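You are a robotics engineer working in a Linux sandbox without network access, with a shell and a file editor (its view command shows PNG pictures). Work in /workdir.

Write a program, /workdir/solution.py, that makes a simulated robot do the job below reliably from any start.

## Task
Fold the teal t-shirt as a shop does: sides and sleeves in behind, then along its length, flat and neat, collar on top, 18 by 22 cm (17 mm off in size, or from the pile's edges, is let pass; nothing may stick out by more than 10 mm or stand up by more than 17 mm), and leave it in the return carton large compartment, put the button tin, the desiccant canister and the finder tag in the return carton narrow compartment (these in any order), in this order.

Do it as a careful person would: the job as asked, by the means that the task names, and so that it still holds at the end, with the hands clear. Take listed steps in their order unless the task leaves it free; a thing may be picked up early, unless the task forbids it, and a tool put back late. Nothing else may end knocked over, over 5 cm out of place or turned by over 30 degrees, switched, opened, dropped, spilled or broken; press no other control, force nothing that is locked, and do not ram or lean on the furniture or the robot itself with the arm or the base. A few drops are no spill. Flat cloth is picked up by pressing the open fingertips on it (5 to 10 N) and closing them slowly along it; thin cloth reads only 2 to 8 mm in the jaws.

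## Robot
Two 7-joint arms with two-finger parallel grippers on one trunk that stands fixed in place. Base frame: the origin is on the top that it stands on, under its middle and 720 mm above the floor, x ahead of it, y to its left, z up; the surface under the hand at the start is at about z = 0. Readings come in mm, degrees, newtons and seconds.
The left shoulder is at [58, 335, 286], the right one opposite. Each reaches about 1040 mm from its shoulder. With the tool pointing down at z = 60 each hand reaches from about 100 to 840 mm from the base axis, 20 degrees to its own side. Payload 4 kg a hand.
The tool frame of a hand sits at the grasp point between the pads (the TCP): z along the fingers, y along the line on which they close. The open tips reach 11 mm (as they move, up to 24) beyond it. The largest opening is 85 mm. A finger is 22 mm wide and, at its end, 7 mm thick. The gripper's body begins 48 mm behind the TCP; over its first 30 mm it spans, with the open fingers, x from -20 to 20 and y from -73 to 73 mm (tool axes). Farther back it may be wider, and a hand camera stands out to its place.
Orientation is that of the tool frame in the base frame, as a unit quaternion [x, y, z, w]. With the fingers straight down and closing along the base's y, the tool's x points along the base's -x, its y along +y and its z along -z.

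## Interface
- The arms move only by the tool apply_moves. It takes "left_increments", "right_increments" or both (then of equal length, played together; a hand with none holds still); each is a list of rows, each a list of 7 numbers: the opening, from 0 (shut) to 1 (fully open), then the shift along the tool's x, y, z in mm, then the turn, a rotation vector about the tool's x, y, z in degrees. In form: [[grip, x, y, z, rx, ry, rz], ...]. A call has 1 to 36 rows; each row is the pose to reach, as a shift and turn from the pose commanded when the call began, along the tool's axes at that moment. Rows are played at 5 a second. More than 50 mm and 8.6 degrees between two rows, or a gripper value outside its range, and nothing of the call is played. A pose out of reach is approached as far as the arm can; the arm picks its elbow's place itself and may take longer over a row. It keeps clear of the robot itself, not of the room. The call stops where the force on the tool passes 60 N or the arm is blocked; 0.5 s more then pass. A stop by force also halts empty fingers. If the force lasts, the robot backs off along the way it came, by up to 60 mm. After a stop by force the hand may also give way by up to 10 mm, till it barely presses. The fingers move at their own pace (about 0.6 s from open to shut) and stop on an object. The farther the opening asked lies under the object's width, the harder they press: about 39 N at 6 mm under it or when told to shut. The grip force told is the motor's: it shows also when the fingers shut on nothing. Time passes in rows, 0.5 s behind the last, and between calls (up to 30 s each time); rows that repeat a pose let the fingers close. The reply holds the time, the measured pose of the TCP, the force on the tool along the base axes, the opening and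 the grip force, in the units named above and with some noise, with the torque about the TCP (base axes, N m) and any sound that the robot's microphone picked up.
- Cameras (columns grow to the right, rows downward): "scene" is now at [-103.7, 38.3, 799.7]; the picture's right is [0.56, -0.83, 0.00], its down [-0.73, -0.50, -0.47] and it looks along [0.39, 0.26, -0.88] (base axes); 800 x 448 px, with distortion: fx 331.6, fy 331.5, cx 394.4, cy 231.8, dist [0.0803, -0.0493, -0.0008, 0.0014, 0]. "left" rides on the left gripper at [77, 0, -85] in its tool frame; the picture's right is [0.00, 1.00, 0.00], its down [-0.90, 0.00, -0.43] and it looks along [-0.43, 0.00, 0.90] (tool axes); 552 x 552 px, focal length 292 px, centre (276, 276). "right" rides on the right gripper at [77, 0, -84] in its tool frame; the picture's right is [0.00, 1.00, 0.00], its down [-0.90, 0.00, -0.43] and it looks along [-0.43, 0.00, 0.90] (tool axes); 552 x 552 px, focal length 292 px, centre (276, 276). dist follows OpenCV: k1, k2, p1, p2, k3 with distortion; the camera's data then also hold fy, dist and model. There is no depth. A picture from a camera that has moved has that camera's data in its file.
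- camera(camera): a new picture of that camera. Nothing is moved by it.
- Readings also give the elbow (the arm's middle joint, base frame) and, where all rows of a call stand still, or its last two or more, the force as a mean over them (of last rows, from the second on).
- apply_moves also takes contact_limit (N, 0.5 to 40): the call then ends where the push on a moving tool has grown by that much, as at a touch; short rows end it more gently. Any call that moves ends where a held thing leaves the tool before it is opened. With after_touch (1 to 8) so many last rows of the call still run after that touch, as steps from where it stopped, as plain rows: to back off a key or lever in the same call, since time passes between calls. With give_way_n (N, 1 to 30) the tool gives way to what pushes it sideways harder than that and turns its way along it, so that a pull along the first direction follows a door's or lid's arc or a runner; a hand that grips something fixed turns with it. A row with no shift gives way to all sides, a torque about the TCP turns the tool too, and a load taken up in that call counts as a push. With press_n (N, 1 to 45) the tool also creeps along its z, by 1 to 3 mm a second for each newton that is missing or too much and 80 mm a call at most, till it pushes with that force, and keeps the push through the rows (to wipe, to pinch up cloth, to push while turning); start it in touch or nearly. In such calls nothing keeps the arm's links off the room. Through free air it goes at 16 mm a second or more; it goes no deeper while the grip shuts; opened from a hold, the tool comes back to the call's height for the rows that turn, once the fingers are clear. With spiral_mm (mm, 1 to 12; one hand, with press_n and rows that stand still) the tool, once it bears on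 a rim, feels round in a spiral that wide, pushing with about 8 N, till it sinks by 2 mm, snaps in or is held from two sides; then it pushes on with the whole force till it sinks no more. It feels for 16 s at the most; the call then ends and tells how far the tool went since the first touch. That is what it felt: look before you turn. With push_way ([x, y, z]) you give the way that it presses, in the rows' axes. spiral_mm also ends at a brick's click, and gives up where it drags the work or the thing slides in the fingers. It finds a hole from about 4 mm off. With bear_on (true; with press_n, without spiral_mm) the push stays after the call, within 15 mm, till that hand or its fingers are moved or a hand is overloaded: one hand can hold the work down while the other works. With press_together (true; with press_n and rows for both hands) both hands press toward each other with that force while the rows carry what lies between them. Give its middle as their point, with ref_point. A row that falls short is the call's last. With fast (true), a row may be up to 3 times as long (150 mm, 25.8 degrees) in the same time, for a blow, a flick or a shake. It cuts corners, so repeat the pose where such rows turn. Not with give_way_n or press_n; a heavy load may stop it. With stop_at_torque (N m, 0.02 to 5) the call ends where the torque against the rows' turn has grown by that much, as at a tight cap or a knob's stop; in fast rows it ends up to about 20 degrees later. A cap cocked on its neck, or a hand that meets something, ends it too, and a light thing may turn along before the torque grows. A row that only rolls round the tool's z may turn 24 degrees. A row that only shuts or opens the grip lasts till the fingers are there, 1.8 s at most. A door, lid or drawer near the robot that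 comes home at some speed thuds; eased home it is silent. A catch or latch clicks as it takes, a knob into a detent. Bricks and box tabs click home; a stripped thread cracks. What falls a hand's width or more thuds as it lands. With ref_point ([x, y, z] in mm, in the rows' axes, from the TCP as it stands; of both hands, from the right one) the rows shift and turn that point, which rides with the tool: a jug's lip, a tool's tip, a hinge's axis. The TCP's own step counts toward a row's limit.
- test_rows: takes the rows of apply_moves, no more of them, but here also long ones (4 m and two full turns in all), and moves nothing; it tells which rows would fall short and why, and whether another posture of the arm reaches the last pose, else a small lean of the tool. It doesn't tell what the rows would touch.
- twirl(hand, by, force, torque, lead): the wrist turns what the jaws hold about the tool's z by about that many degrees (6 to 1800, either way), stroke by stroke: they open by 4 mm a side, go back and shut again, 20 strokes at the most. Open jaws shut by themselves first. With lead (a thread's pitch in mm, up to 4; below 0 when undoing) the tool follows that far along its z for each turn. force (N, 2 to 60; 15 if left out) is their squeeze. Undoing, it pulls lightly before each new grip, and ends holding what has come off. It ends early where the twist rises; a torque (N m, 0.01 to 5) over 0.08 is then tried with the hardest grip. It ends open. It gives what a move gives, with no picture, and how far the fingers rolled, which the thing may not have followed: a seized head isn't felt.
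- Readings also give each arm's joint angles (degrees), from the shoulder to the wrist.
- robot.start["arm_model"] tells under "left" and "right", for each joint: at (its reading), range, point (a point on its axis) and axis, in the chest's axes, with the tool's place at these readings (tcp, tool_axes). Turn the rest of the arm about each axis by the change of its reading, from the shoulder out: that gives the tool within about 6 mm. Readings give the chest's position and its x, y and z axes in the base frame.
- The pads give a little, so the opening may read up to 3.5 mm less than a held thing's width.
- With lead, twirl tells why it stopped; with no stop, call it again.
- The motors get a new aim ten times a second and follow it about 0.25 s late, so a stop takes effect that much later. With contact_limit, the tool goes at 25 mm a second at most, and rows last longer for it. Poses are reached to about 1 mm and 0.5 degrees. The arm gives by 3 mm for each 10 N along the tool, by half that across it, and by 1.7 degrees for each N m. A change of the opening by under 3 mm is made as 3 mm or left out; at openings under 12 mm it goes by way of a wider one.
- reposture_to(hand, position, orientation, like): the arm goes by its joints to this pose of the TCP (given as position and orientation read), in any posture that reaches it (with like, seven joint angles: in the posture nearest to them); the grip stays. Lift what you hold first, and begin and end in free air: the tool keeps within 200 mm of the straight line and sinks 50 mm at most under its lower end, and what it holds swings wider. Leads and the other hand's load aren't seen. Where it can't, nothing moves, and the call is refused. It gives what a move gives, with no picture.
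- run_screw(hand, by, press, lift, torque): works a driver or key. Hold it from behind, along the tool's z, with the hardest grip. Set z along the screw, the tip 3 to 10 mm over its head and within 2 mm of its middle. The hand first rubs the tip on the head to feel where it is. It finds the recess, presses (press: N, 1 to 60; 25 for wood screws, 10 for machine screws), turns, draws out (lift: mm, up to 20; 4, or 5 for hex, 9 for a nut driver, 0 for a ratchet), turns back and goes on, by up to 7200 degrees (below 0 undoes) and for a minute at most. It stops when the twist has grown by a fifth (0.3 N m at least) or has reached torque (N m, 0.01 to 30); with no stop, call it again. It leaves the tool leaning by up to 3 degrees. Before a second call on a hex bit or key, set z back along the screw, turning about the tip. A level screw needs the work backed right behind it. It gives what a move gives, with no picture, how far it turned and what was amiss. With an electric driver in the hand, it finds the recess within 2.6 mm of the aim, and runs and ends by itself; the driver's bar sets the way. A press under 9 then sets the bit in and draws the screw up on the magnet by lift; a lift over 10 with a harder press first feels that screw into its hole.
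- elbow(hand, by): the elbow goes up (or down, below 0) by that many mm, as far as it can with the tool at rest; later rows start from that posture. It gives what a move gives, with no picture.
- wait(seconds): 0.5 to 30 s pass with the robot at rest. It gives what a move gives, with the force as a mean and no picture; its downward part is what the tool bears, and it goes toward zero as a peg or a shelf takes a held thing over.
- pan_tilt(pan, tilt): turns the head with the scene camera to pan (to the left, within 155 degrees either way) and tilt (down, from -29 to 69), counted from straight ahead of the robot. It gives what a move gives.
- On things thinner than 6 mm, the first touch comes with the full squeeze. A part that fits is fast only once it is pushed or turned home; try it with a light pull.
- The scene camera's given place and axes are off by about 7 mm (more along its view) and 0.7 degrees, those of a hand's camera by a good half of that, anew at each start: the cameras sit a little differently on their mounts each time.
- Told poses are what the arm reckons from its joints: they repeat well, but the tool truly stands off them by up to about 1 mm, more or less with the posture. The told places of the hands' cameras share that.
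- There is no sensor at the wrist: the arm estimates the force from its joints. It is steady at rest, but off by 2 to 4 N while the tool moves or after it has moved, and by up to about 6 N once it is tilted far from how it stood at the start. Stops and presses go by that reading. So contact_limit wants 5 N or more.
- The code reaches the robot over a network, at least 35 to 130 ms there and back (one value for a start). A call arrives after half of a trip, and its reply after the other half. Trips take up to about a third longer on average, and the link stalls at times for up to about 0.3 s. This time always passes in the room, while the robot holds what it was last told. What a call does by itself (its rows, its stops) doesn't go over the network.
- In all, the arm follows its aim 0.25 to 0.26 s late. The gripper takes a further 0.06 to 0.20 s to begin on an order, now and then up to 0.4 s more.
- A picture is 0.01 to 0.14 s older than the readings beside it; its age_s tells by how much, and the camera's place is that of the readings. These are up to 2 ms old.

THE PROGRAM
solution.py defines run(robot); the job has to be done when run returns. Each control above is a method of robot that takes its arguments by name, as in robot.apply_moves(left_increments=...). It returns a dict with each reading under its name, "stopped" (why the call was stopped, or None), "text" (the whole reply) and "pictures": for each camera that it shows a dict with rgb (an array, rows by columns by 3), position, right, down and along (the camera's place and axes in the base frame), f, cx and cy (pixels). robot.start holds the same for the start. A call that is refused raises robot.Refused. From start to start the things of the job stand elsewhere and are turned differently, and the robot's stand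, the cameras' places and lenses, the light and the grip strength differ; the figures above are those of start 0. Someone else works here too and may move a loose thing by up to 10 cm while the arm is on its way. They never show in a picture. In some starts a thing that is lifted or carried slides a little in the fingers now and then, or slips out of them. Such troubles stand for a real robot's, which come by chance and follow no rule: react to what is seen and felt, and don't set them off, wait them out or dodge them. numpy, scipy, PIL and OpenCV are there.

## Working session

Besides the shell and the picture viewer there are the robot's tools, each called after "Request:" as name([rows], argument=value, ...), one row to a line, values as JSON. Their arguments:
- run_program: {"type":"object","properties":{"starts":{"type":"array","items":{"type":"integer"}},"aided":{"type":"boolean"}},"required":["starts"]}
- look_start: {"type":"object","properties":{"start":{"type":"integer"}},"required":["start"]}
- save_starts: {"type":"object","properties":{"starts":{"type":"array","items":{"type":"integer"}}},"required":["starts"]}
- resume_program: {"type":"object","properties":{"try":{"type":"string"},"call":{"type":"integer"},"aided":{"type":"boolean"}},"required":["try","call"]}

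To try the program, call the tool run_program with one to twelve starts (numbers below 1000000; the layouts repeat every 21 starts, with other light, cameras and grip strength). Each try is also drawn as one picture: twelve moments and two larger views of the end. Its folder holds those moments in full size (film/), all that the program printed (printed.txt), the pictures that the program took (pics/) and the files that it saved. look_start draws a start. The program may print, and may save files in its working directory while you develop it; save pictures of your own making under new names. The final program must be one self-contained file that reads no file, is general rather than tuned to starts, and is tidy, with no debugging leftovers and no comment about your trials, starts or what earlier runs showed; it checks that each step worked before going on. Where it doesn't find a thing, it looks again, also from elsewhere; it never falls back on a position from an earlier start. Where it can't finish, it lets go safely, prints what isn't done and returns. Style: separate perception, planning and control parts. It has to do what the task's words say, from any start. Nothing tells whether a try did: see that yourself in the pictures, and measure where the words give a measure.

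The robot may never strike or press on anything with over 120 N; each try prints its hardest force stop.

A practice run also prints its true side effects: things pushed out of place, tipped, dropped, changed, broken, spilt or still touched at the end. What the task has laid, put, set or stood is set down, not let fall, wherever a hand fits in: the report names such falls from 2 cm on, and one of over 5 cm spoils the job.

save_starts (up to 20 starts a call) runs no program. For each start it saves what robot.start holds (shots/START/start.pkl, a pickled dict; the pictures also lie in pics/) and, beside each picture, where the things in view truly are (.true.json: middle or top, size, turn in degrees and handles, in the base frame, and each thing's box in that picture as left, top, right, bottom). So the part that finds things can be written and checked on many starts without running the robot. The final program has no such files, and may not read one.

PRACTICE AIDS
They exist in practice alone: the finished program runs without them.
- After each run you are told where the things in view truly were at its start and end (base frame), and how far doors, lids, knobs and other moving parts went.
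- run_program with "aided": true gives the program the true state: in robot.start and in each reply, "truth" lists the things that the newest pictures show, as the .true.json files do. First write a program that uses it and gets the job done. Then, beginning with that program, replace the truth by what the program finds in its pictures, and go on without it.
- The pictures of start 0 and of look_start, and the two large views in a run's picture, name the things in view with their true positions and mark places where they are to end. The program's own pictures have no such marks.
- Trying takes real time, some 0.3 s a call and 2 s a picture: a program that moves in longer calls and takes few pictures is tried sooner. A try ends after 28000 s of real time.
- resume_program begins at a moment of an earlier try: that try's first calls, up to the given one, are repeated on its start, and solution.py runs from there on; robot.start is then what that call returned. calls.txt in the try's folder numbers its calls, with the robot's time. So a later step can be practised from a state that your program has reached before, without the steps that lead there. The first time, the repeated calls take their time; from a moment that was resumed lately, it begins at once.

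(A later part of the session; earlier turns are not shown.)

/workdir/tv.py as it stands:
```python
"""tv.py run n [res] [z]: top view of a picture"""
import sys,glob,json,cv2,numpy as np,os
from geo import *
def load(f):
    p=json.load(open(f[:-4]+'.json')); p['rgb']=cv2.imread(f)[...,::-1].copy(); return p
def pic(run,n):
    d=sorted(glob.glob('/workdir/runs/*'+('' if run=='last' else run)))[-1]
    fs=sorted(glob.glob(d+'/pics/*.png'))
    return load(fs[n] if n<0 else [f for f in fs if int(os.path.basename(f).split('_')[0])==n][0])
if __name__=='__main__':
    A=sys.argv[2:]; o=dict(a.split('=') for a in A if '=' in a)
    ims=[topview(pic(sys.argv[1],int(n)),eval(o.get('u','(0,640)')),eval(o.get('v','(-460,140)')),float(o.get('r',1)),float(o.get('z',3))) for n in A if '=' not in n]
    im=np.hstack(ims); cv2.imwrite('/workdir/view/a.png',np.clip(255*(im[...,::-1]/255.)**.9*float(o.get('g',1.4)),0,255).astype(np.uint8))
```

Request:
run_program(starts=[1,3,4,5,6,7,14,15,17,18,19,20], aided=true)

```text
start 1: the program ran to its end; ended at 367 s after 176 calls; force stops 0; side effects: none; picture: runs/028_start1/film.png
truly, at the start (base frame, mm): return carton large compartment top [518.0, 451.0, 4.0], turned -135.0 degrees; teal t-shirt middle [219.0, 156.0, 26.0], its own corners (two of the hem, then the upper outer ends) [[216.0, 138.0, 1.0], [267.0, 181.0, 1.0], [300.0, 207.0, 5.0], [156.0, 80.0, 1.0]], the middle of its top edge [333.0, 174.0, 1.0], 24% lying open; button tin middle [225.0, 462.0, 10.0], turned -16.0 degrees; return carton narrow compartment top [402.0, 566.0, 4.0], turned -135.0 degrees; desiccant canister middle [258.0, 539.0, 17.0], turned 75.0 degrees; finder tag middle [378.0, 688.0, 11.0], turned -171.0 degrees
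truly, at the end (base frame, mm): return carton large compartment top [518.0, 451.0, 4.0], turned -135.0 degrees; teal t-shirt middle [516.0, 443.0, 16.0], its own corners (two of the hem, then the upper outer ends) [[396.0, 441.0, 8.0], [516.0, 536.0, 13.0], [437.0, 448.0, 16.0], [524.0, 516.0, 14.0]], the middle of its top edge [432.0, 520.0, 10.0], 29% lying open; button tin middle [353.0, 516.0, 14.0], turned -75.0 degrees; return carton narrow compartment top [402.0, 566.0, 4.0], turned -135.0 degrees; desiccant canister middle [453.0, 614.0, 21.0], turned 30.0 degrees; finder tag middle [405.0, 569.0, 15.0], turned 136.0 degrees; return carton middle [496.0, 472.0, 18.0], turned -135.0 degrees
t-shirt: side folded at [79. 83. 84. 87.]
t-shirt: side folded at [85. 81. 77. 75.]
pile 178x220 rag 7
pile 192x229 rag 8

start 3: the program ran to its end; ended at 236 s after 109 calls; force stops 0; side effects: none; picture: runs/028_start3/film.png
truly, at the start (base frame, mm): return carton large compartment top [518.0, 451.0, 4.0], turned -135.0 degrees; teal t-shirt middle [173.0, 160.0, 26.0], its own corners (two of the hem, then the upper outer ends) [[175.0, 141.0, 1.0], [212.0, 197.0, 1.0], [235.0, 232.0, 5.0], [135.0, 68.0, 1.0]], the middle of its top edge [277.0, 210.0, 1.0], 24% lying open; button tin middle [286.0, 427.0, 10.0], turned -46.0 degrees; return carton narrow compartment top [402.0, 567.0, 4.0], turned -135.0 degrees; desiccant canister middle [271.0, 532.0, 17.0], turned -151.0 degrees; finder tag middle [427.0, 702.0, 11.0], turned 90.0 degrees; return carton middle [496.0, 473.0, 18.0], turned -135.0 degrees
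truly, at the end (base frame, mm): return carton large compartment top [518.0, 451.0, 4.0], turned -135.0 degrees; teal t-shirt middle [345.0, 98.0, 7.0], its own corners (two of the hem, then the upper outer ends) [[155.0, 227.0, 11.0], [197.0, 259.0, 15.0], [378.0, -24.0, 18.0], [465.0, 72.0, 27.0]], the middle of its top edge [489.0, -32.0, 2.0], 48% lying open; button tin middle [286.0, 427.0, 10.0], turned -46.0 degrees; return carton narrow compartment top [402.0, 567.0, 4.0], turned -135.0 degrees; desiccant canister middle [271.0, 532.0, 17.0], turned -151.0 degrees; finder tag middle [427.0, 702.0, 11.0], turned 90.0 degrees; return carton middle [496.0, 473.0, 18.0], turned -135.0 degrees
t-shirt: side folded at [80. 82. 82. 82.]
t-shirt: side folded at [89. 85. 77. 71.]
t-shirt: the side fold is off its line
the t-shirt did not come out right

start 4: the program ran to its end; ended at 390 s after 185 calls; force stops 0; side effects: none; picture: runs/028_start4/film.png
truly, at the start (base frame, mm): return carton large compartment top [518.0, 451.0, 4.0], turned -135.0 degrees; teal t-shirt middle [135.0, 116.0, 26.0], its own corners (two of the hem, then the upper outer ends) [[139.0, 97.0, 1.0], [171.0, 156.0, 1.0], [192.0, 192.0, 5.0], [104.0, 22.0, 1.0]], the middle of its top edge [235.0, 173.0, 1.0], 24% lying open; button tin middle [230.0, 425.0, 10.0], turned -98.0 degrees; return carton narrow compartment top [402.0, 567.0, 4.0], turned -135.0 degrees; desiccant canister middle [288.0, 590.0, 17.0], turned -158.0 degrees; finder tag middle [438.0, 716.0, 11.0], turned -11.0 degrees
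truly, at the end (base frame, mm): return carton large compartment top [518.0, 451.0, 4.0], turned -135.0 degrees; teal t-shirt middle [530.0, 438.0, 16.0], its own corners (two of the hem, then the upper outer ends) [[436.0, 474.0, 9.0], [511.0, 529.0, 9.0], [456.0, 442.0, 24.0], [557.0, 493.0, 16.0]], the middle of its top edge [442.0, 520.0, 6.0], 26% lying open; button tin middle [359.0, 516.0, 14.0], turned -158.0 degrees; return carton narrow compartment top [402.0, 567.0, 4.0], turned -135.0 degrees; desiccant canister middle [453.0, 612.0, 21.0], turned 161.0 degrees; finder tag middle [408.0, 566.0, 15.0], turned -44.0 degrees; return carton middle [496.0, 473.0, 18.0], turned -135.0 degrees
t-shirt: side folded at [78. 79. 78. 80.]
t-shirt: side folded at [82. 84. 82. 80.]
pile 177x220 rag 6
pile 171x234 rag 10

start 5: the program ran to its end; ended at 235 s after 100 calls; force stops 0; side effects: none; picture: runs/028_start5/film.png
truly, at the start (base frame, mm): return carton large compartment top [518.0, 451.0, 4.0], turned -135.0 degrees; teal t-shirt middle [221.0, 153.0, 26.0], its own corners (two of the hem, then the upper outer ends) [[213.0, 136.0, 1.0], [273.0, 164.0, 1.0], [311.0, 183.0, 5.0], [141.0, 94.0, 1.0]], the middle of its top edge [336.0, 142.0, 1.0], 24% lying open; button tin middle [236.0, 480.0, 10.0], turned -165.0 degrees; return carton narrow compartment top [402.0, 567.0, 4.0], turned -135.0 degrees; desiccant canister middle [254.0, 564.0, 17.0], turned -132.0 degrees; finder tag middle [394.0, 708.0, 11.0], turned 61.0 degrees
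truly, at the end (base frame, mm): return carton large compartment top [518.0, 451.0, 4.0], turned -135.0 degrees; teal t-shirt middle [295.0, 63.0, 5.0], its own corners (two of the hem, then the upper outer ends) [[34.0, 92.0, 2.0], [240.0, 328.0, 3.0], [543.0, 153.0, 6.0], [225.0, -192.0, 1.0]], the middle of its top edge [398.0, -44.0, 2.0], 90% lying open; button tin middle [236.0, 480.0, 10.0], turned -165.0 degrees; return carton narrow compartment top [402.0, 567.0, 4.0], turned -135.0 degrees; desiccant canister middle [254.0, 564.0, 17.0], turned -132.0 degrees; finder tag middle [394.0, 708.0, 11.0], turned 61.0 degrees; return carton middle [496.0, 473.0, 18.0], turned -135.0 degrees
t-shirt: the t-shirt would not lie flat
the t-shirt did not come out right

start 6: the program ran to its end; ended at 228 s after 101 calls; force stops 0; side effects: none; picture: runs/028_start6/film.png
truly, at the start (base frame, mm): return carton large compartment top [518.0, 451.0, 4.0], turned -135.0 degrees; teal t-shirt middle [221.0, 209.0, 26.0], its own corners (two of the hem, then the upper outer ends) [[223.0, 191.0, 1.0], [261.0, 246.0, 1.0], [284.0, 281.0, 5.0], [181.0, 118.0, 1.0]], the middle of its top edge [325.0, 258.0, 1.0], 24% lying open; button tin middle [284.0, 584.0, 10.0], turned 64.0 degrees; return carton narrow compartment top [402.0, 567.0, 4.0], turned -135.0 degrees; desiccant canister middle [368.0, 623.0, 17.0], turned -152.0 degrees; finder tag middle [400.0, 688.0, 11.0], turned -67.0 degrees
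truly, at the end (base frame, mm): return carton large compartment top [518.0, 451.0, 4.0], turned -135.0 degrees; teal t-shirt middle [377.0, 120.0, 3.0], its own corners (two of the hem, then the upper outer ends) [[117.0, 186.0, 2.0], [341.0, 384.0, 14.0], [636.0, 199.0, 11.0], [267.0, -120.0, 4.0]], the middle of its top edge [505.0, -25.0, 2.0], 98% lying open; button tin middle [284.0, 584.0, 10.0], turned 64.0 degrees; return carton narrow compartment top [402.0, 567.0, 4.0], turned -135.0 degrees; desiccant canister middle [368.0, 623.0, 17.0], turned -152.0 degrees; finder tag middle [400.0, 688.0, 11.0], turned -67.0 degrees; return carton middle [496.0, 473.0, 18.0], turned -135.0 degrees
t-shirt: the t-shirt would not lie flat
the t-shirt did not come out right

start 7: the program ran to its end; ended at 254 s after 109 calls; force stops 0; side effects: none; picture: runs/028_start7/film.png
truly, at the start (base frame, mm): return carton large compartment top [447.0, 380.0, 4.0], turned -135.0 degrees; teal t-shirt middle [144.0, 123.0, 26.0], its own corners (two of the hem, then the upper outer ends) [[142.0, 104.0, 1.0], [189.0, 151.0, 1.0], [219.0, 181.0, 5.0], [89.0, 40.0, 1.0]], the middle of its top edge [255.0, 151.0, 1.0], 24% lying open; button tin middle [169.0, 479.0, 10.0], turned 78.0 degrees; return carton narrow compartment top [331.0, 496.0, 4.0], turned -135.0 degrees; desiccant canister middle [248.0, 532.0, 17.0], turned 8.0 degrees; finder tag middle [339.0, 614.0, 11.0], turned 57.0 degrees; return carton middle [426.0, 402.0, 18.0], turned -135.0 degrees
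truly, at the end (base frame, mm): return carton large compartment top [447.0, 380.0, 4.0], turned -135.0 degrees; teal t-shirt middle [324.0, 86.0, 3.0], its own corners (two of the hem, then the upper outer ends) [[60.0, 153.0, 2.0], [287.0, 349.0, 11.0], [585.0, 165.0, 6.0], [213.0, -154.0, 2.0]], the middle of its top edge [453.0, -59.0, 2.0], 99% lying open; button tin middle [169.0, 479.0, 10.0], turned 78.0 degrees; return carton narrow compartment top [331.0, 496.0, 4.0], turned -135.0 degrees; desiccant canister middle [248.0, 532.0, 17.0], turned 8.0 degrees; finder tag middle [339.0, 614.0, 11.0], turned 57.0 degrees; return carton middle [426.0, 402.0, 18.0], turned -135.0 degrees
truly, parts that move: power unit switch turns from -14 (shut) to 14 (open) degrees: -14 at the start, -14 to -14 on the way, -14 at the end
t-shirt: stopped in row 10 (right hand): the arm was blocked (upper arm on something outside); the commanded pose is now the measured one
t-shirt: stopped in row 10 (right hand): the arm was blocked; the commanded pose is now the measured one
t-shirt: stopped in row 10 (right hand): the arm was blocked (upper arm on something outside); the commanded pose is now the measured one
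t-shirt: the t-shirt would not lie flat
the t-shirt did not come out right

start 14: the program ran to its end; ended at 280 s after 130 calls; force stops 0; side effects: none; picture: runs/028_start14/film.png
truly, at the start (base frame, mm): return carton large compartment top [518.0, 451.0, 4.0], turned -135.0 degrees; teal t-shirt middle [223.0, 164.0, 26.0], its own corners (two of the hem, then the upper outer ends) [[228.0, 146.0, 1.0], [255.0, 207.0, 1.0], [273.0, 246.0, 5.0], [200.0, 68.0, 1.0]], the middle of its top edge [317.0, 230.0, 1.0], 24% lying open; button tin middle [208.0, 350.0, 10.0], turned -98.0 degrees; return carton narrow compartment top [402.0, 567.0, 4.0], turned -135.0 degrees; desiccant canister middle [350.0, 625.0, 17.0], turned -64.0 degrees; finder tag middle [401.0, 692.0, 11.0], turned -77.0 degrees
truly, at the end (base frame, mm): return carton large compartment top [518.0, 451.0, 4.0], turned -135.0 degrees; teal t-shirt middle [415.0, 46.0, 13.0], its own corners (two of the hem, then the upper outer ends) [[465.0, -51.0, 5.0], [525.0, -1.0, 14.0], [370.0, 5.0, 16.0], [477.0, 72.0, 14.0]], the middle of its top edge [489.0, -32.0, 2.0], 25% lying open; button tin middle [208.0, 350.0, 10.0], turned -98.0 degrees; return carton narrow compartment top [402.0, 567.0, 4.0], turned -135.0 degrees; desiccant canister middle [350.0, 625.0, 17.0], turned -64.0 degrees; finder tag middle [401.0, 692.0, 11.0], turned -77.0 degrees; return carton middle [496.0, 473.0, 18.0], turned -135.0 degrees
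truly, parts that move: power unit switch turns from -14 (shut) to 14 (open) degrees: -14 at the start, -14 to -14 on the way, -14 at the end
t-shirt: side folded at [88. 86. 81. 79.]
t-shirt: side folded at [87. 89. 85. 82.]
pile 188x225 rag 9
t-shirt: stopped in row 4 (right hand): the held thing left the tool; the commanded pose is now the measured one
the t-shirt did not come out right

start 15: the program ran to its end; ended at 299 s after 146 calls; force stops 0; side effects: none; picture: runs/028_start15/film.png
truly, at the start (base frame, mm): return carton large compartment top [518.0, 451.0, 4.0], turned -135.0 degrees; teal t-shirt middle [155.0, 125.0, 26.0], its own corners (two of the hem, then the upper outer ends) [[150.0, 107.0, 1.0], [206.0, 144.0, 1.0], [240.0, 168.0, 5.0], [85.0, 55.0, 1.0]], the middle of its top edge [270.0, 131.0, 1.0], 24% lying open; button tin middle [289.0, 440.0, 10.0], turned 89.0 degrees; return carton narrow compartment top [402.0, 567.0, 4.0], turned -135.0 degrees; desiccant canister middle [331.0, 630.0, 17.0], turned -127.0 degrees; finder tag middle [399.0, 709.0, 11.0], turned -155.0 degrees; return carton middle [496.0, 473.0, 18.0], turned -135.0 degrees
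truly, at the end (base frame, mm): return carton large compartment top [518.0, 451.0, 4.0], turned -135.0 degrees; teal t-shirt middle [522.0, 449.0, 17.0], its own corners (two of the hem, then the upper outer ends) [[383.0, 439.0, 6.0], [501.0, 544.0, 6.0], [448.0, 439.0, 21.0], [533.0, 500.0, 23.0]], the middle of its top edge [453.0, 543.0, 6.0], 29% lying open; button tin middle [358.0, 515.0, 14.0], turned 0.0 degrees; return carton narrow compartment top [402.0, 567.0, 4.0], turned -135.0 degrees; desiccant canister middle [457.0, 610.0, 21.0], turned -170.0 degrees; finder tag middle [407.0, 569.0, 15.0], turned 135.0 degrees; return carton middle [496.0, 473.0, 18.0], turned -135.0 degrees
t-shirt: side folded at [81. 83. 85. 83.]
t-shirt: side folded at [86. 85. 84. 79.]
pile 183x221 rag 5
pile 204x232 rag 11

start 17: the program ran to its end; ended at 225 s after 99 calls; force stops 0; side effects: none; picture: runs/028_start17/film.png
truly, at the start (base frame, mm): return carton large compartment top [518.0, 451.0, 4.0], turned -135.0 degrees; teal t-shirt middle [135.0, 156.0, 25.0], its own corners (two of the hem, then the upper outer ends) [[137.0, 137.0, 1.0], [173.0, 194.0, 1.0], [195.0, 229.0, 5.0], [98.0, 64.0, 1.0]], the middle of its top edge [237.0, 208.0, 1.0], 24% lying open; button tin middle [250.0, 381.0, 10.0], turned 9.0 degrees; return carton narrow compartment top [402.0, 567.0, 4.0], turned -135.0 degrees; desiccant canister middle [329.0, 634.0, 17.0], turned 94.0 degrees; finder tag middle [430.0, 693.0, 11.0], turned 147.0 degrees; return carton middle [496.0, 473.0, 18.0], turned -135.0 degrees; grey plug middle [784.0, 482.0, 7.0], turned -135.0 degrees
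truly, at the end (base frame, mm): return carton large compartment top [518.0, 451.0, 4.0], turned -135.0 degrees; teal t-shirt middle [298.0, 64.0, 4.0], its own corners (two of the hem, then the upper outer ends) [[29.0, 101.0, 2.0], [240.0, 332.0, 3.0], [524.0, 167.0, 12.0], [221.0, -196.0, 3.0]], the middle of its top edge [441.0, -54.0, 2.0], 95% lying open; button tin middle [250.0, 381.0, 10.0], turned 9.0 degrees; return carton narrow compartment top [402.0, 567.0, 4.0], turned -135.0 degrees; desiccant canister middle [329.0, 634.0, 17.0], turned 94.0 degrees; finder tag middle [430.0, 693.0, 11.0], turned 147.0 degrees; return carton middle [496.0, 473.0, 18.0], turned -135.0 degrees
t-shirt: the t-shirt would not lie flat
the t-shirt did not come out right

start 18: the program ran to its end; ended at 308 s after 148 calls; force stops 0; side effects: none; picture: runs/028_start18/film.png
truly, at the start (base frame, mm): return carton large compartment top [518.0, 451.0, 4.0], turned -135.0 degrees; teal t-shirt middle [219.0, 171.0, 25.0], its own corners (two of the hem, then the upper outer ends) [[223.0, 153.0, 1.0], [253.0, 213.0, 1.0], [271.0, 251.0, 5.0], [193.0, 75.0, 1.0]], the middle of its top edge [315.0, 234.0, 1.0], 24% lying open; button tin middle [232.0, 490.0, 10.0], turned -169.0 degrees; return carton narrow compartment top [402.0, 567.0, 4.0], turned -135.0 degrees; desiccant canister middle [282.0, 551.0, 17.0], turned -150.0 degrees; finder tag middle [360.0, 655.0, 11.0], turned -138.0 degrees
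truly, at the end (base frame, mm): return carton large compartment top [518.0, 451.0, 4.0], turned -135.0 degrees; teal t-shirt middle [521.0, 448.0, 18.0], its own corners (two of the hem, then the upper outer ends) [[409.0, 419.0, 6.0], [502.0, 534.0, 6.0], [442.0, 445.0, 25.0], [536.0, 517.0, 20.0]], the middle of its top edge [456.0, 540.0, 6.0], 27% lying open; button tin middle [359.0, 518.0, 14.0], turned -80.0 degrees; return carton narrow compartment top [402.0, 567.0, 4.0], turned -135.0 degrees; desiccant canister middle [459.0, 611.0, 21.0], turned 162.0 degrees; finder tag middle [408.0, 566.0, 15.0], turned 134.0 degrees; return carton middle [496.0, 473.0, 18.0], turned -135.0 degrees
t-shirt: side folded at [79. 80. 82. 82.]
t-shirt: side folded at [81. 82. 82. 80.]
pile 170x224 rag 7
pile 196x232 rag 19

start 19: the program ran to its end; ended at 365 s after 182 calls; force stops 0; side effects: none; picture: runs/028_start19/film.png
truly, at the start (base frame, mm): return carton large compartment top [518.0, 451.0, 4.0], turned -135.0 degrees; teal t-shirt middle [229.0, 179.0, 26.0], its own corners (two of the hem, then the upper outer ends) [[229.0, 160.0, 1.0], [271.0, 213.0, 1.0], [297.0, 246.0, 5.0], [182.0, 91.0, 1.0]], the middle of its top edge [336.0, 220.0, 1.0], 24% lying open; button tin middle [268.0, 465.0, 10.0], turned -124.0 degrees; return carton narrow compartment top [402.0, 567.0, 4.0], turned -135.0 degrees; desiccant canister middle [307.0, 591.0, 17.0], turned -10.0 degrees; finder tag middle [436.0, 698.0, 11.0], turned 130.0 degrees; return carton middle [496.0, 473.0, 18.0], turned -135.0 degrees
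truly, at the end (base frame, mm): return carton large compartment top [518.0, 451.0, 4.0], turned -135.0 degrees; teal t-shirt middle [525.0, 442.0, 16.0], its own corners (two of the hem, then the upper outer ends) [[428.0, 472.0, 9.0], [530.0, 550.0, 6.0], [451.0, 436.0, 23.0], [531.0, 507.0, 18.0]], the middle of its top edge [445.0, 525.0, 6.0], 27% lying open; button tin middle [360.0, 520.0, 14.0], turned -168.0 degrees; return carton narrow compartment top [402.0, 567.0, 4.0], turned -135.0 degrees; desiccant canister middle [457.0, 611.0, 21.0], turned -54.0 degrees; finder tag middle [407.0, 568.0, 15.0], turned 135.0 degrees; return carton middle [496.0, 473.0, 18.0], turned -135.0 degrees
t-shirt: side folded at [86. 83. 82. 82.]
t-shirt: side folded at [78. 78. 79. 79.]
pile 176x217 rag 5
pile 194x226 rag 8

start 20: the program ran to its end; ended at 219 s after 96 calls; force stops 0; side effects: none; picture: runs/028_start20/film.png
truly, at the start (base frame, mm): return carton large compartment top [518.0, 451.0, 4.0], turned -135.0 degrees; teal t-shirt middle [165.0, 149.0, 26.0], its own corners (two of the hem, then the upper outer ends) [[157.0, 132.0, 1.0], [217.0, 161.0, 1.0], [255.0, 179.0, 5.0], [85.0, 90.0, 1.0]], the middle of its top edge [280.0, 139.0, 1.0], 24% lying open; button tin middle [180.0, 406.0, 10.0], turned 117.0 degrees; return carton narrow compartment top [402.0, 567.0, 4.0], turned -135.0 degrees; desiccant canister middle [222.0, 499.0, 17.0], turned 153.0 degrees; finder tag middle [401.0, 713.0, 11.0], turned 132.0 degrees
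truly, at the end (base frame, mm): return carton large compartment top [518.0, 451.0, 4.0], turned -135.0 degrees; teal t-shirt middle [404.0, 12.0, 13.0], its own corners (two of the hem, then the upper outer ends) [[487.0, -58.0, 4.0], [515.0, -11.0, 12.0], [393.0, -44.0, 14.0], [452.0, 66.0, 15.0]], the middle of its top edge [494.0, -51.0, 2.0], 25% lying open; button tin middle [180.0, 406.0, 10.0], turned 117.0 degrees; return carton narrow compartment top [402.0, 567.0, 4.0], turned -135.0 degrees; desiccant canister middle [222.0, 499.0, 17.0], turned 153.0 degrees; finder tag middle [401.0, 713.0, 11.0], turned 132.0 degrees; return carton middle [496.0, 473.0, 18.0], turned -135.0 degrees
t-shirt: side folded at [83. 82. 82. 81.]
t-shirt: side folded at [80. 82. 81. 78.]
pile 180x224 rag 12
t-shirt: stopped in row 5 (left hand): the held thing left the tool; the commanded pose is now the measured one
the t-shirt did not come out right
```

```bash
cd /workdir; python seq.py 028 a=2 n=12 r=3.3 u="(-20,640)"; for d in $(ls -d runs/028_* | sort -V); do echo $(basename $d | cut -c10-) $(grep ^BODY $d/log.txt | tail -n +3 | sed 's/.*miss \(\S*\) worst \(\S*\) area \(\S*\) span \(\S*\)/\1,\2,A\3,\4 |/'); done
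```

```text
1 12.3,44,A135,483 | 8.5,28,A141,481 | 8.1,27,A143,499 | 8.9,27,A142,500 | 6.4,20,A145,498 | 5.7,19,A145,498 | 5.4,19,A146,494 | 5.1,15,A146,492 |
3 8.9,31,A141,488 | 7.7,29,A144,489 | 6.9,29,A145,489 | 4.7,18,A147,487 | 4.5,17,A147,486 | 4.4,18,A147,484 | 4.4,11,A147,485 | 3.6,13,A148,481 |
4 9.3,39,A143,499 | 4.1,11,A148,496 | 4.2,11,A148,502 | 3.4,10,A150,499 | 3.5,11,A149,497 | 3.1,11,A150,495 | 2.9,11,A150,496 | 2.9,10,A150,494 |
5 10.1,29,A138,479 | 9.8,30,A139,483 | 8.1,19,A142,495 | 8.5,23,A141,493 | 7.0,21,A143,491 | 7.5,20,A142,490 | 6.9,19,A143,484 | 7.0,18,A143,480 |
6 9.4,20,A139,483 | 7.6,17,A142,483 | 8.0,20,A141,488 | 7.7,16,A141,486 | 6.9,15,A143,487 | 6.5,14,A144,487 | 7.0,16,A143,484 | 6.7,13,A143,482 |
7 6.2,17,A145,493 | 5.9,15,A145,492 | 5.3,15,A146,494 | 5.2,15,A147,494 | 5.2,14,A147,495 | 6.3,16,A144,490 | 5.1,15,A147,494 | 5.2,15,A147,494 |
14 17.2,46,A128,470 | 12.1,38,A137,468 | 9.8,45,A140,472 | 5.0,22,A147,485 | 4.3,20,A149,501 | 4.9,19,A151,499 | 3.6,20,A151,500 | 3.7,18,A152,497 |
15 2.3,12,A151,499 | 2.8,13,A150,495 | 2.0,11,A153,508 | 2.3,9,A154,505 |
17 10.7,27,A137,481 | 8.7,21,A140,485 | 7.5,19,A143,489 | 6.9,19,A144,487 | 6.4,15,A144,484 | 6.4,17,A144,483 | 6.0,17,A145,487 | 6.4,17,A144,484 |
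18 2.7,9,A150,497 | 2.7,8,A151,494 | 2.2,10,A152,502 | 2.0,8,A153,499 |
19 15.8,53,A132,481 | 8.5,37,A143,492 | 6.1,18,A146,491 | 5.7,23,A146,488 | 3.7,10,A149,493 | 2.8,7,A150,493 | 3.0,11,A150,498 | 2.4,9,A151,493 |
20 3.5,12,A149,498 | 3.0,12,A151,497 | 2.6,11,A151,503 | 2.3,10,A153,499 |
```

View /workdir/view/a.png

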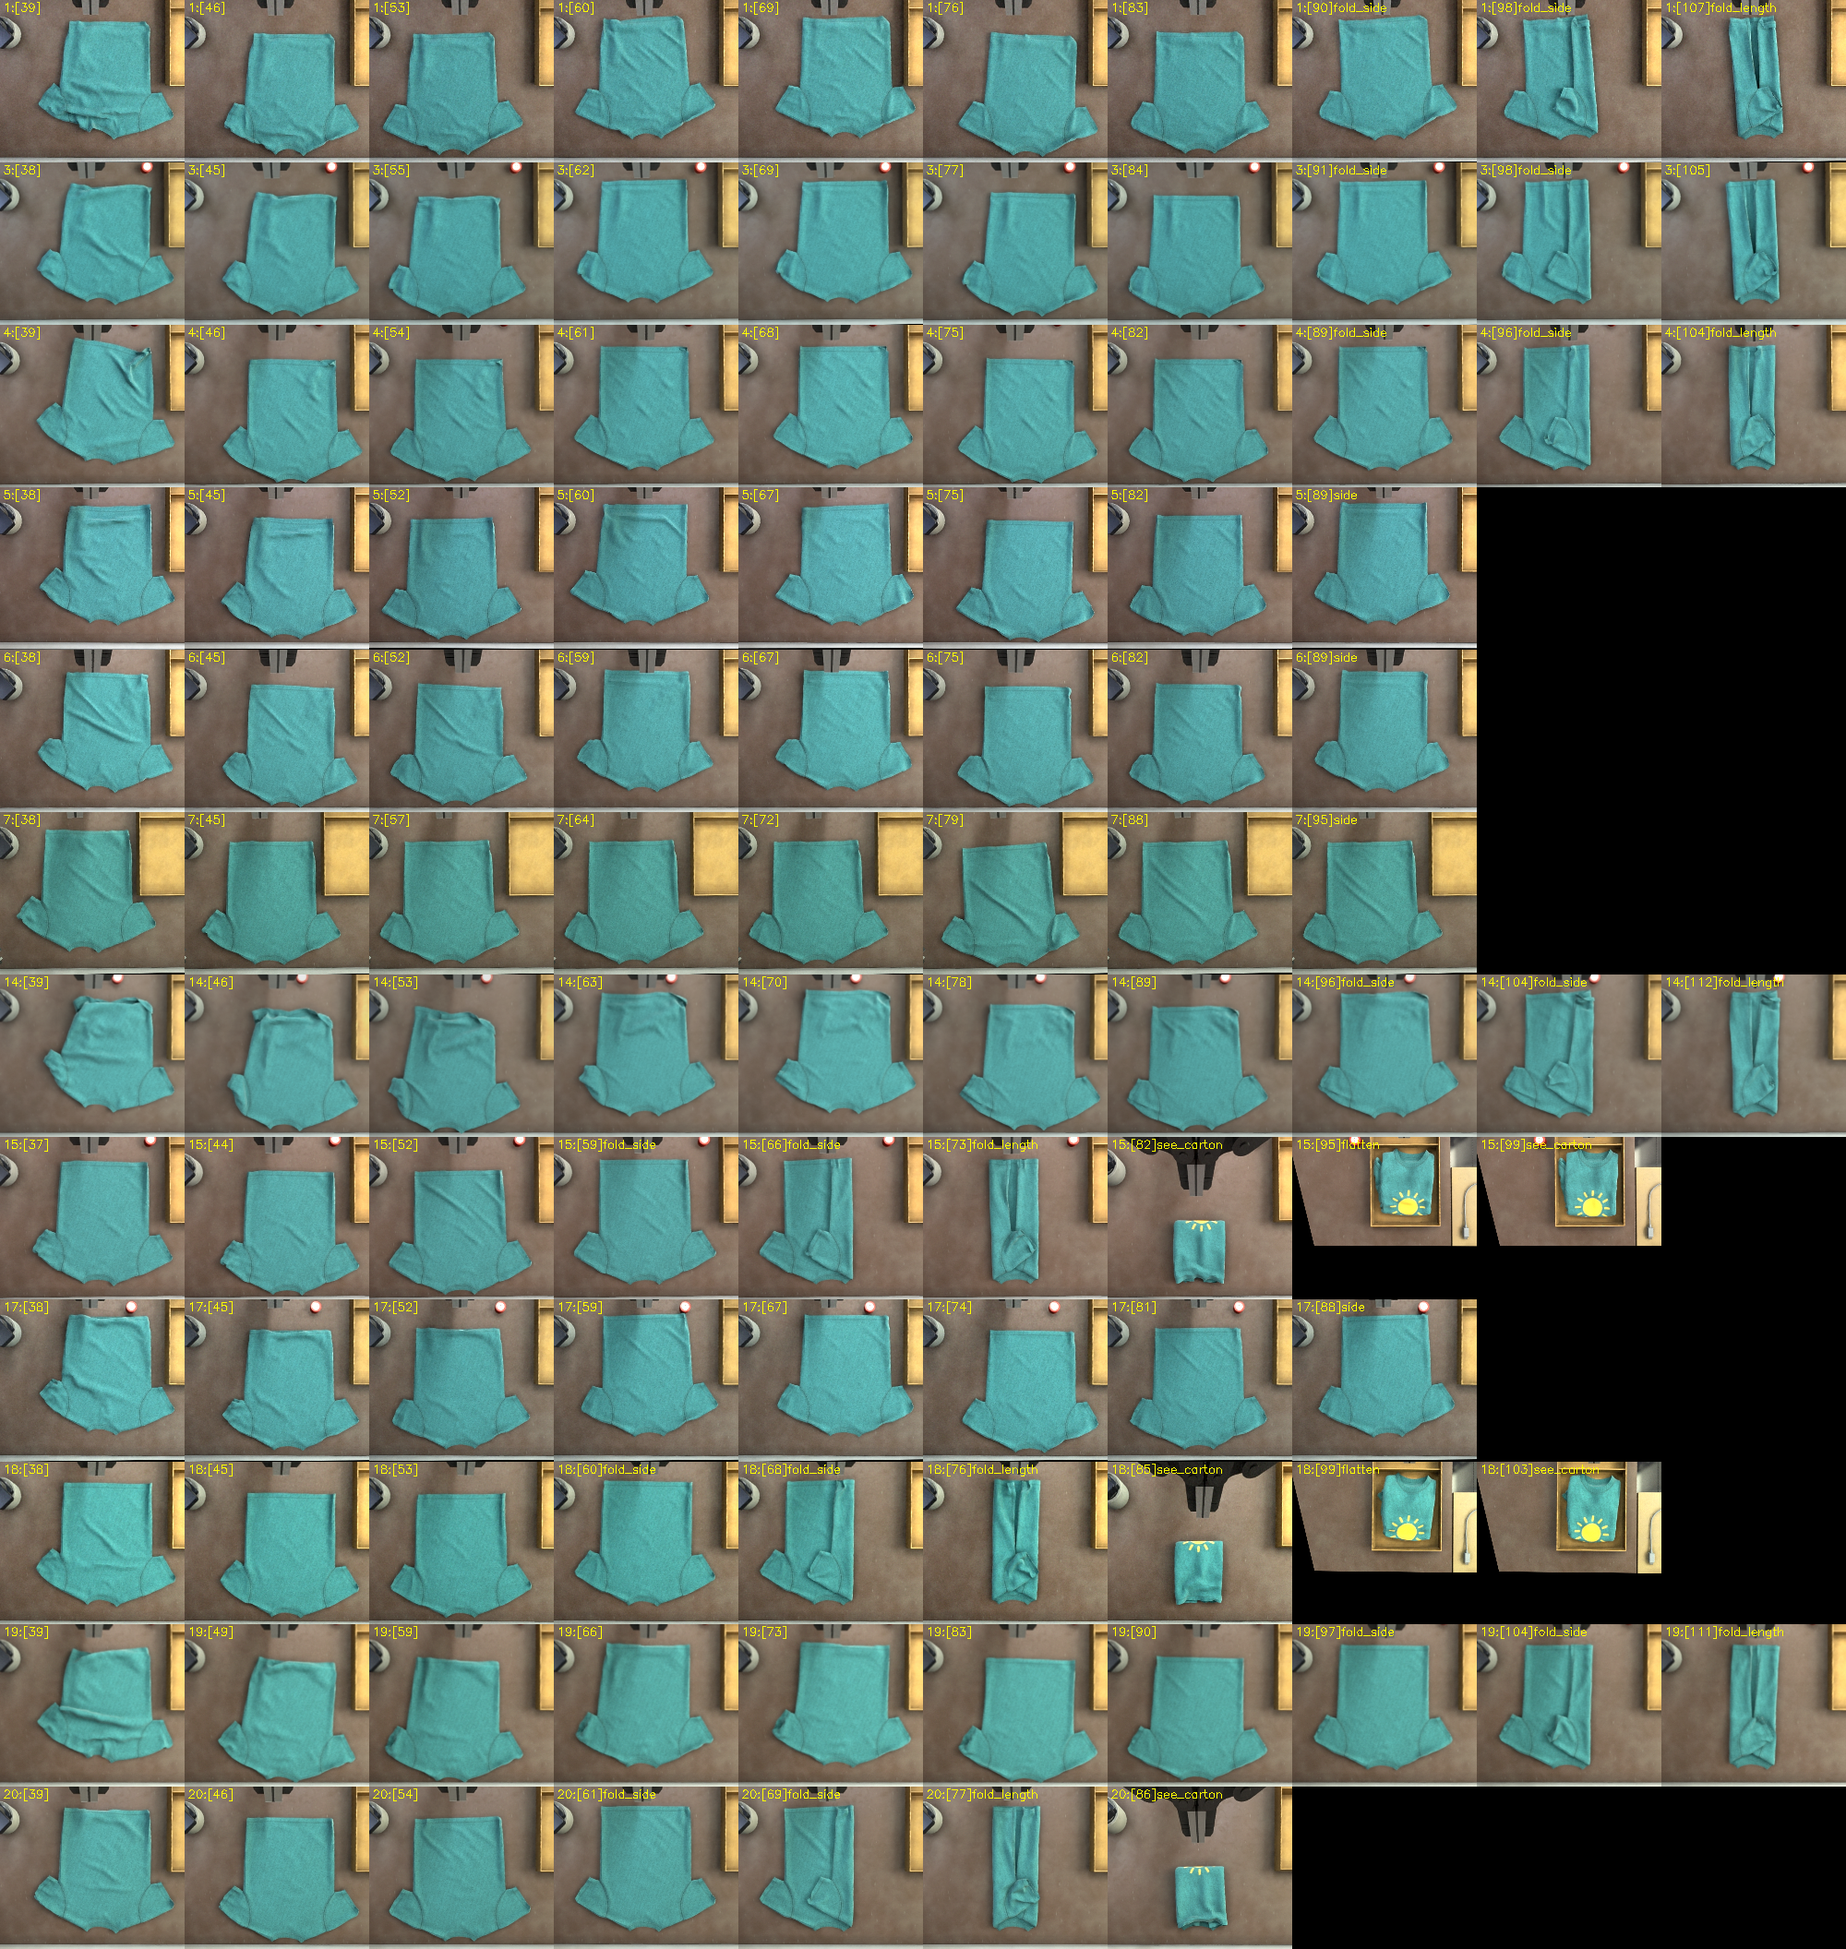

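```bash
cd /workdir; python cu.py 028/5:27,38,89 028/6:27,38,89 028/17:27,38,88 028/1:90 028/3:91 028/7:95 r=1.0 u="(30,640)" v="(-420,80)" k=3
```

```text
Traceback (most recent call last):
  File "/workdir/cu.py", line 10, in <module>
    i,f=[(i,f) for i,f in P if L[i].split()[0]==f'[{n}]'][0]
        ~~~~~~~~~~~~~~~~~~~~~~~~~~~~~~~~~~~~~~~~~~~~~~~~~^^^
IndexError: list index out of range
```

View /workdir/view/a.png

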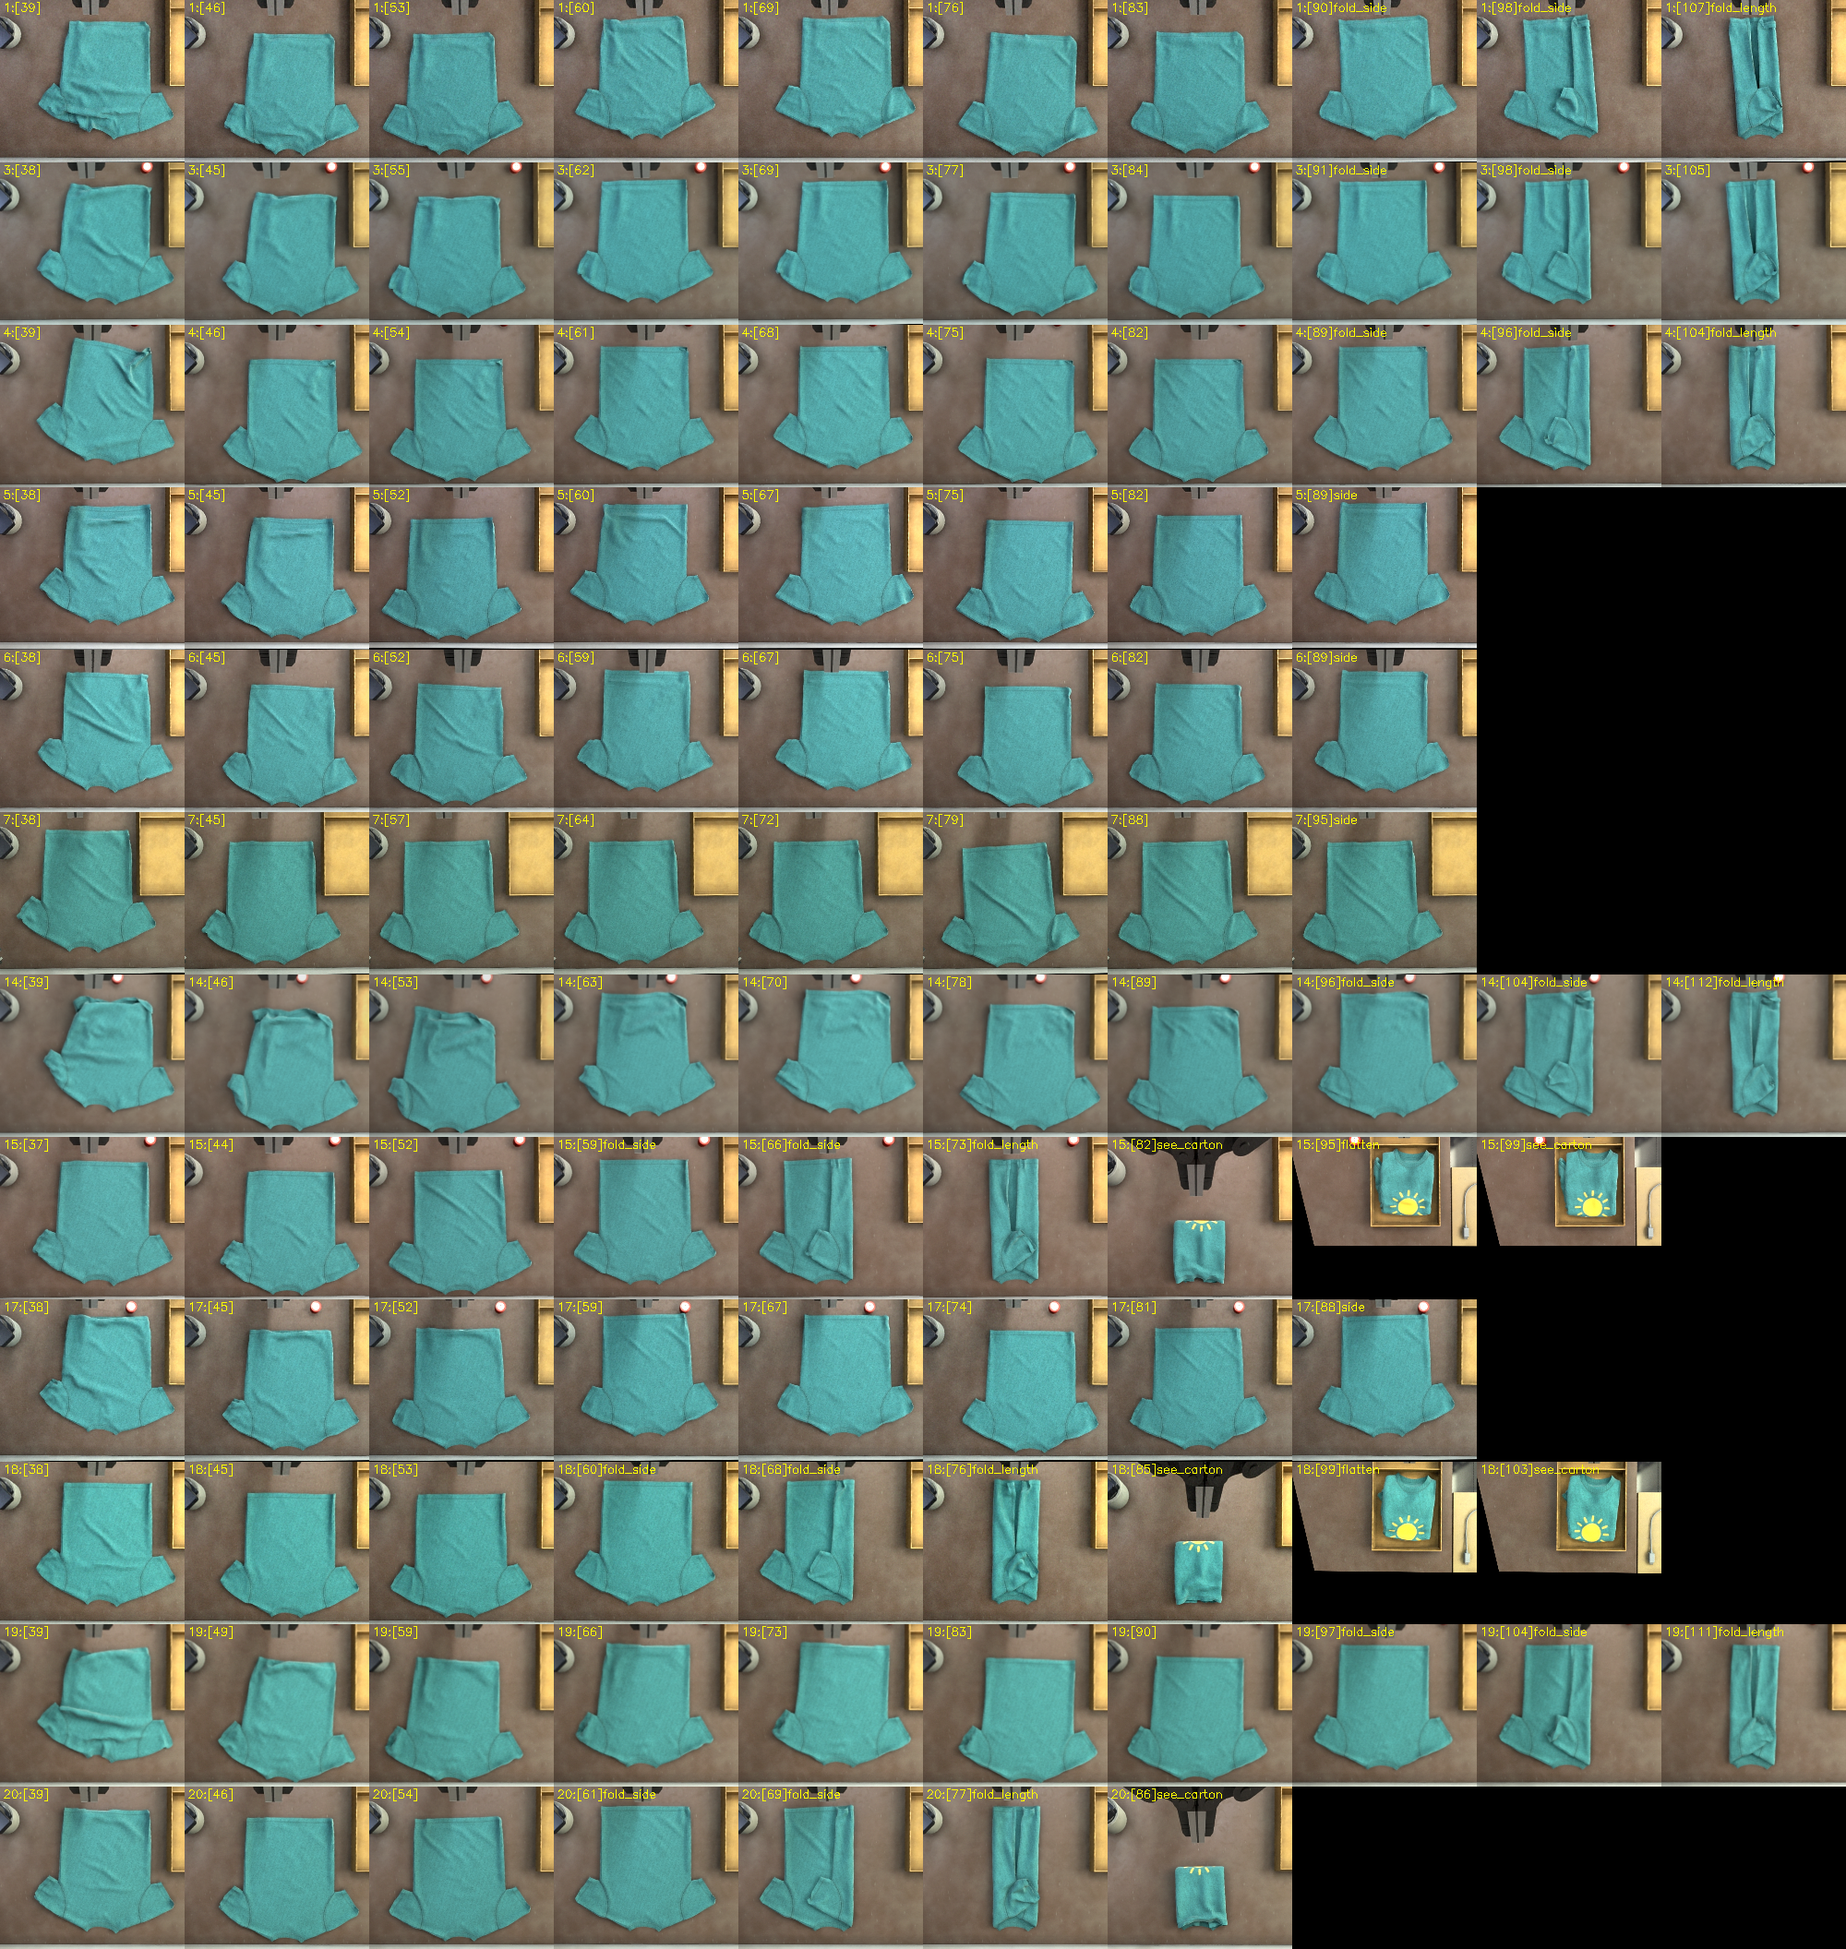

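```bash
cd /workdir; python - <<'E'
s=open('cu.py').read()
s=s.replace("i,f=[(i,f) for i,f in P if L[i].split()[0]==f'[{n}]'][0]","i,f=min(P,key=lambda p:abs(int(L[p[0]].split()[0][1:-1])-int(n))); n=L[i].split()[0]")
open('cu.py','w').write(s)
E
rm view/a.png; python cu.py 028/5:27,38,89 028/6:27,38,89 028/17:27,38,88 028/1:90 028/3:91 028/7:95 r=1.1 u="(30,630)" v="(-420,80)" k=3
```

```text
(no output)
```

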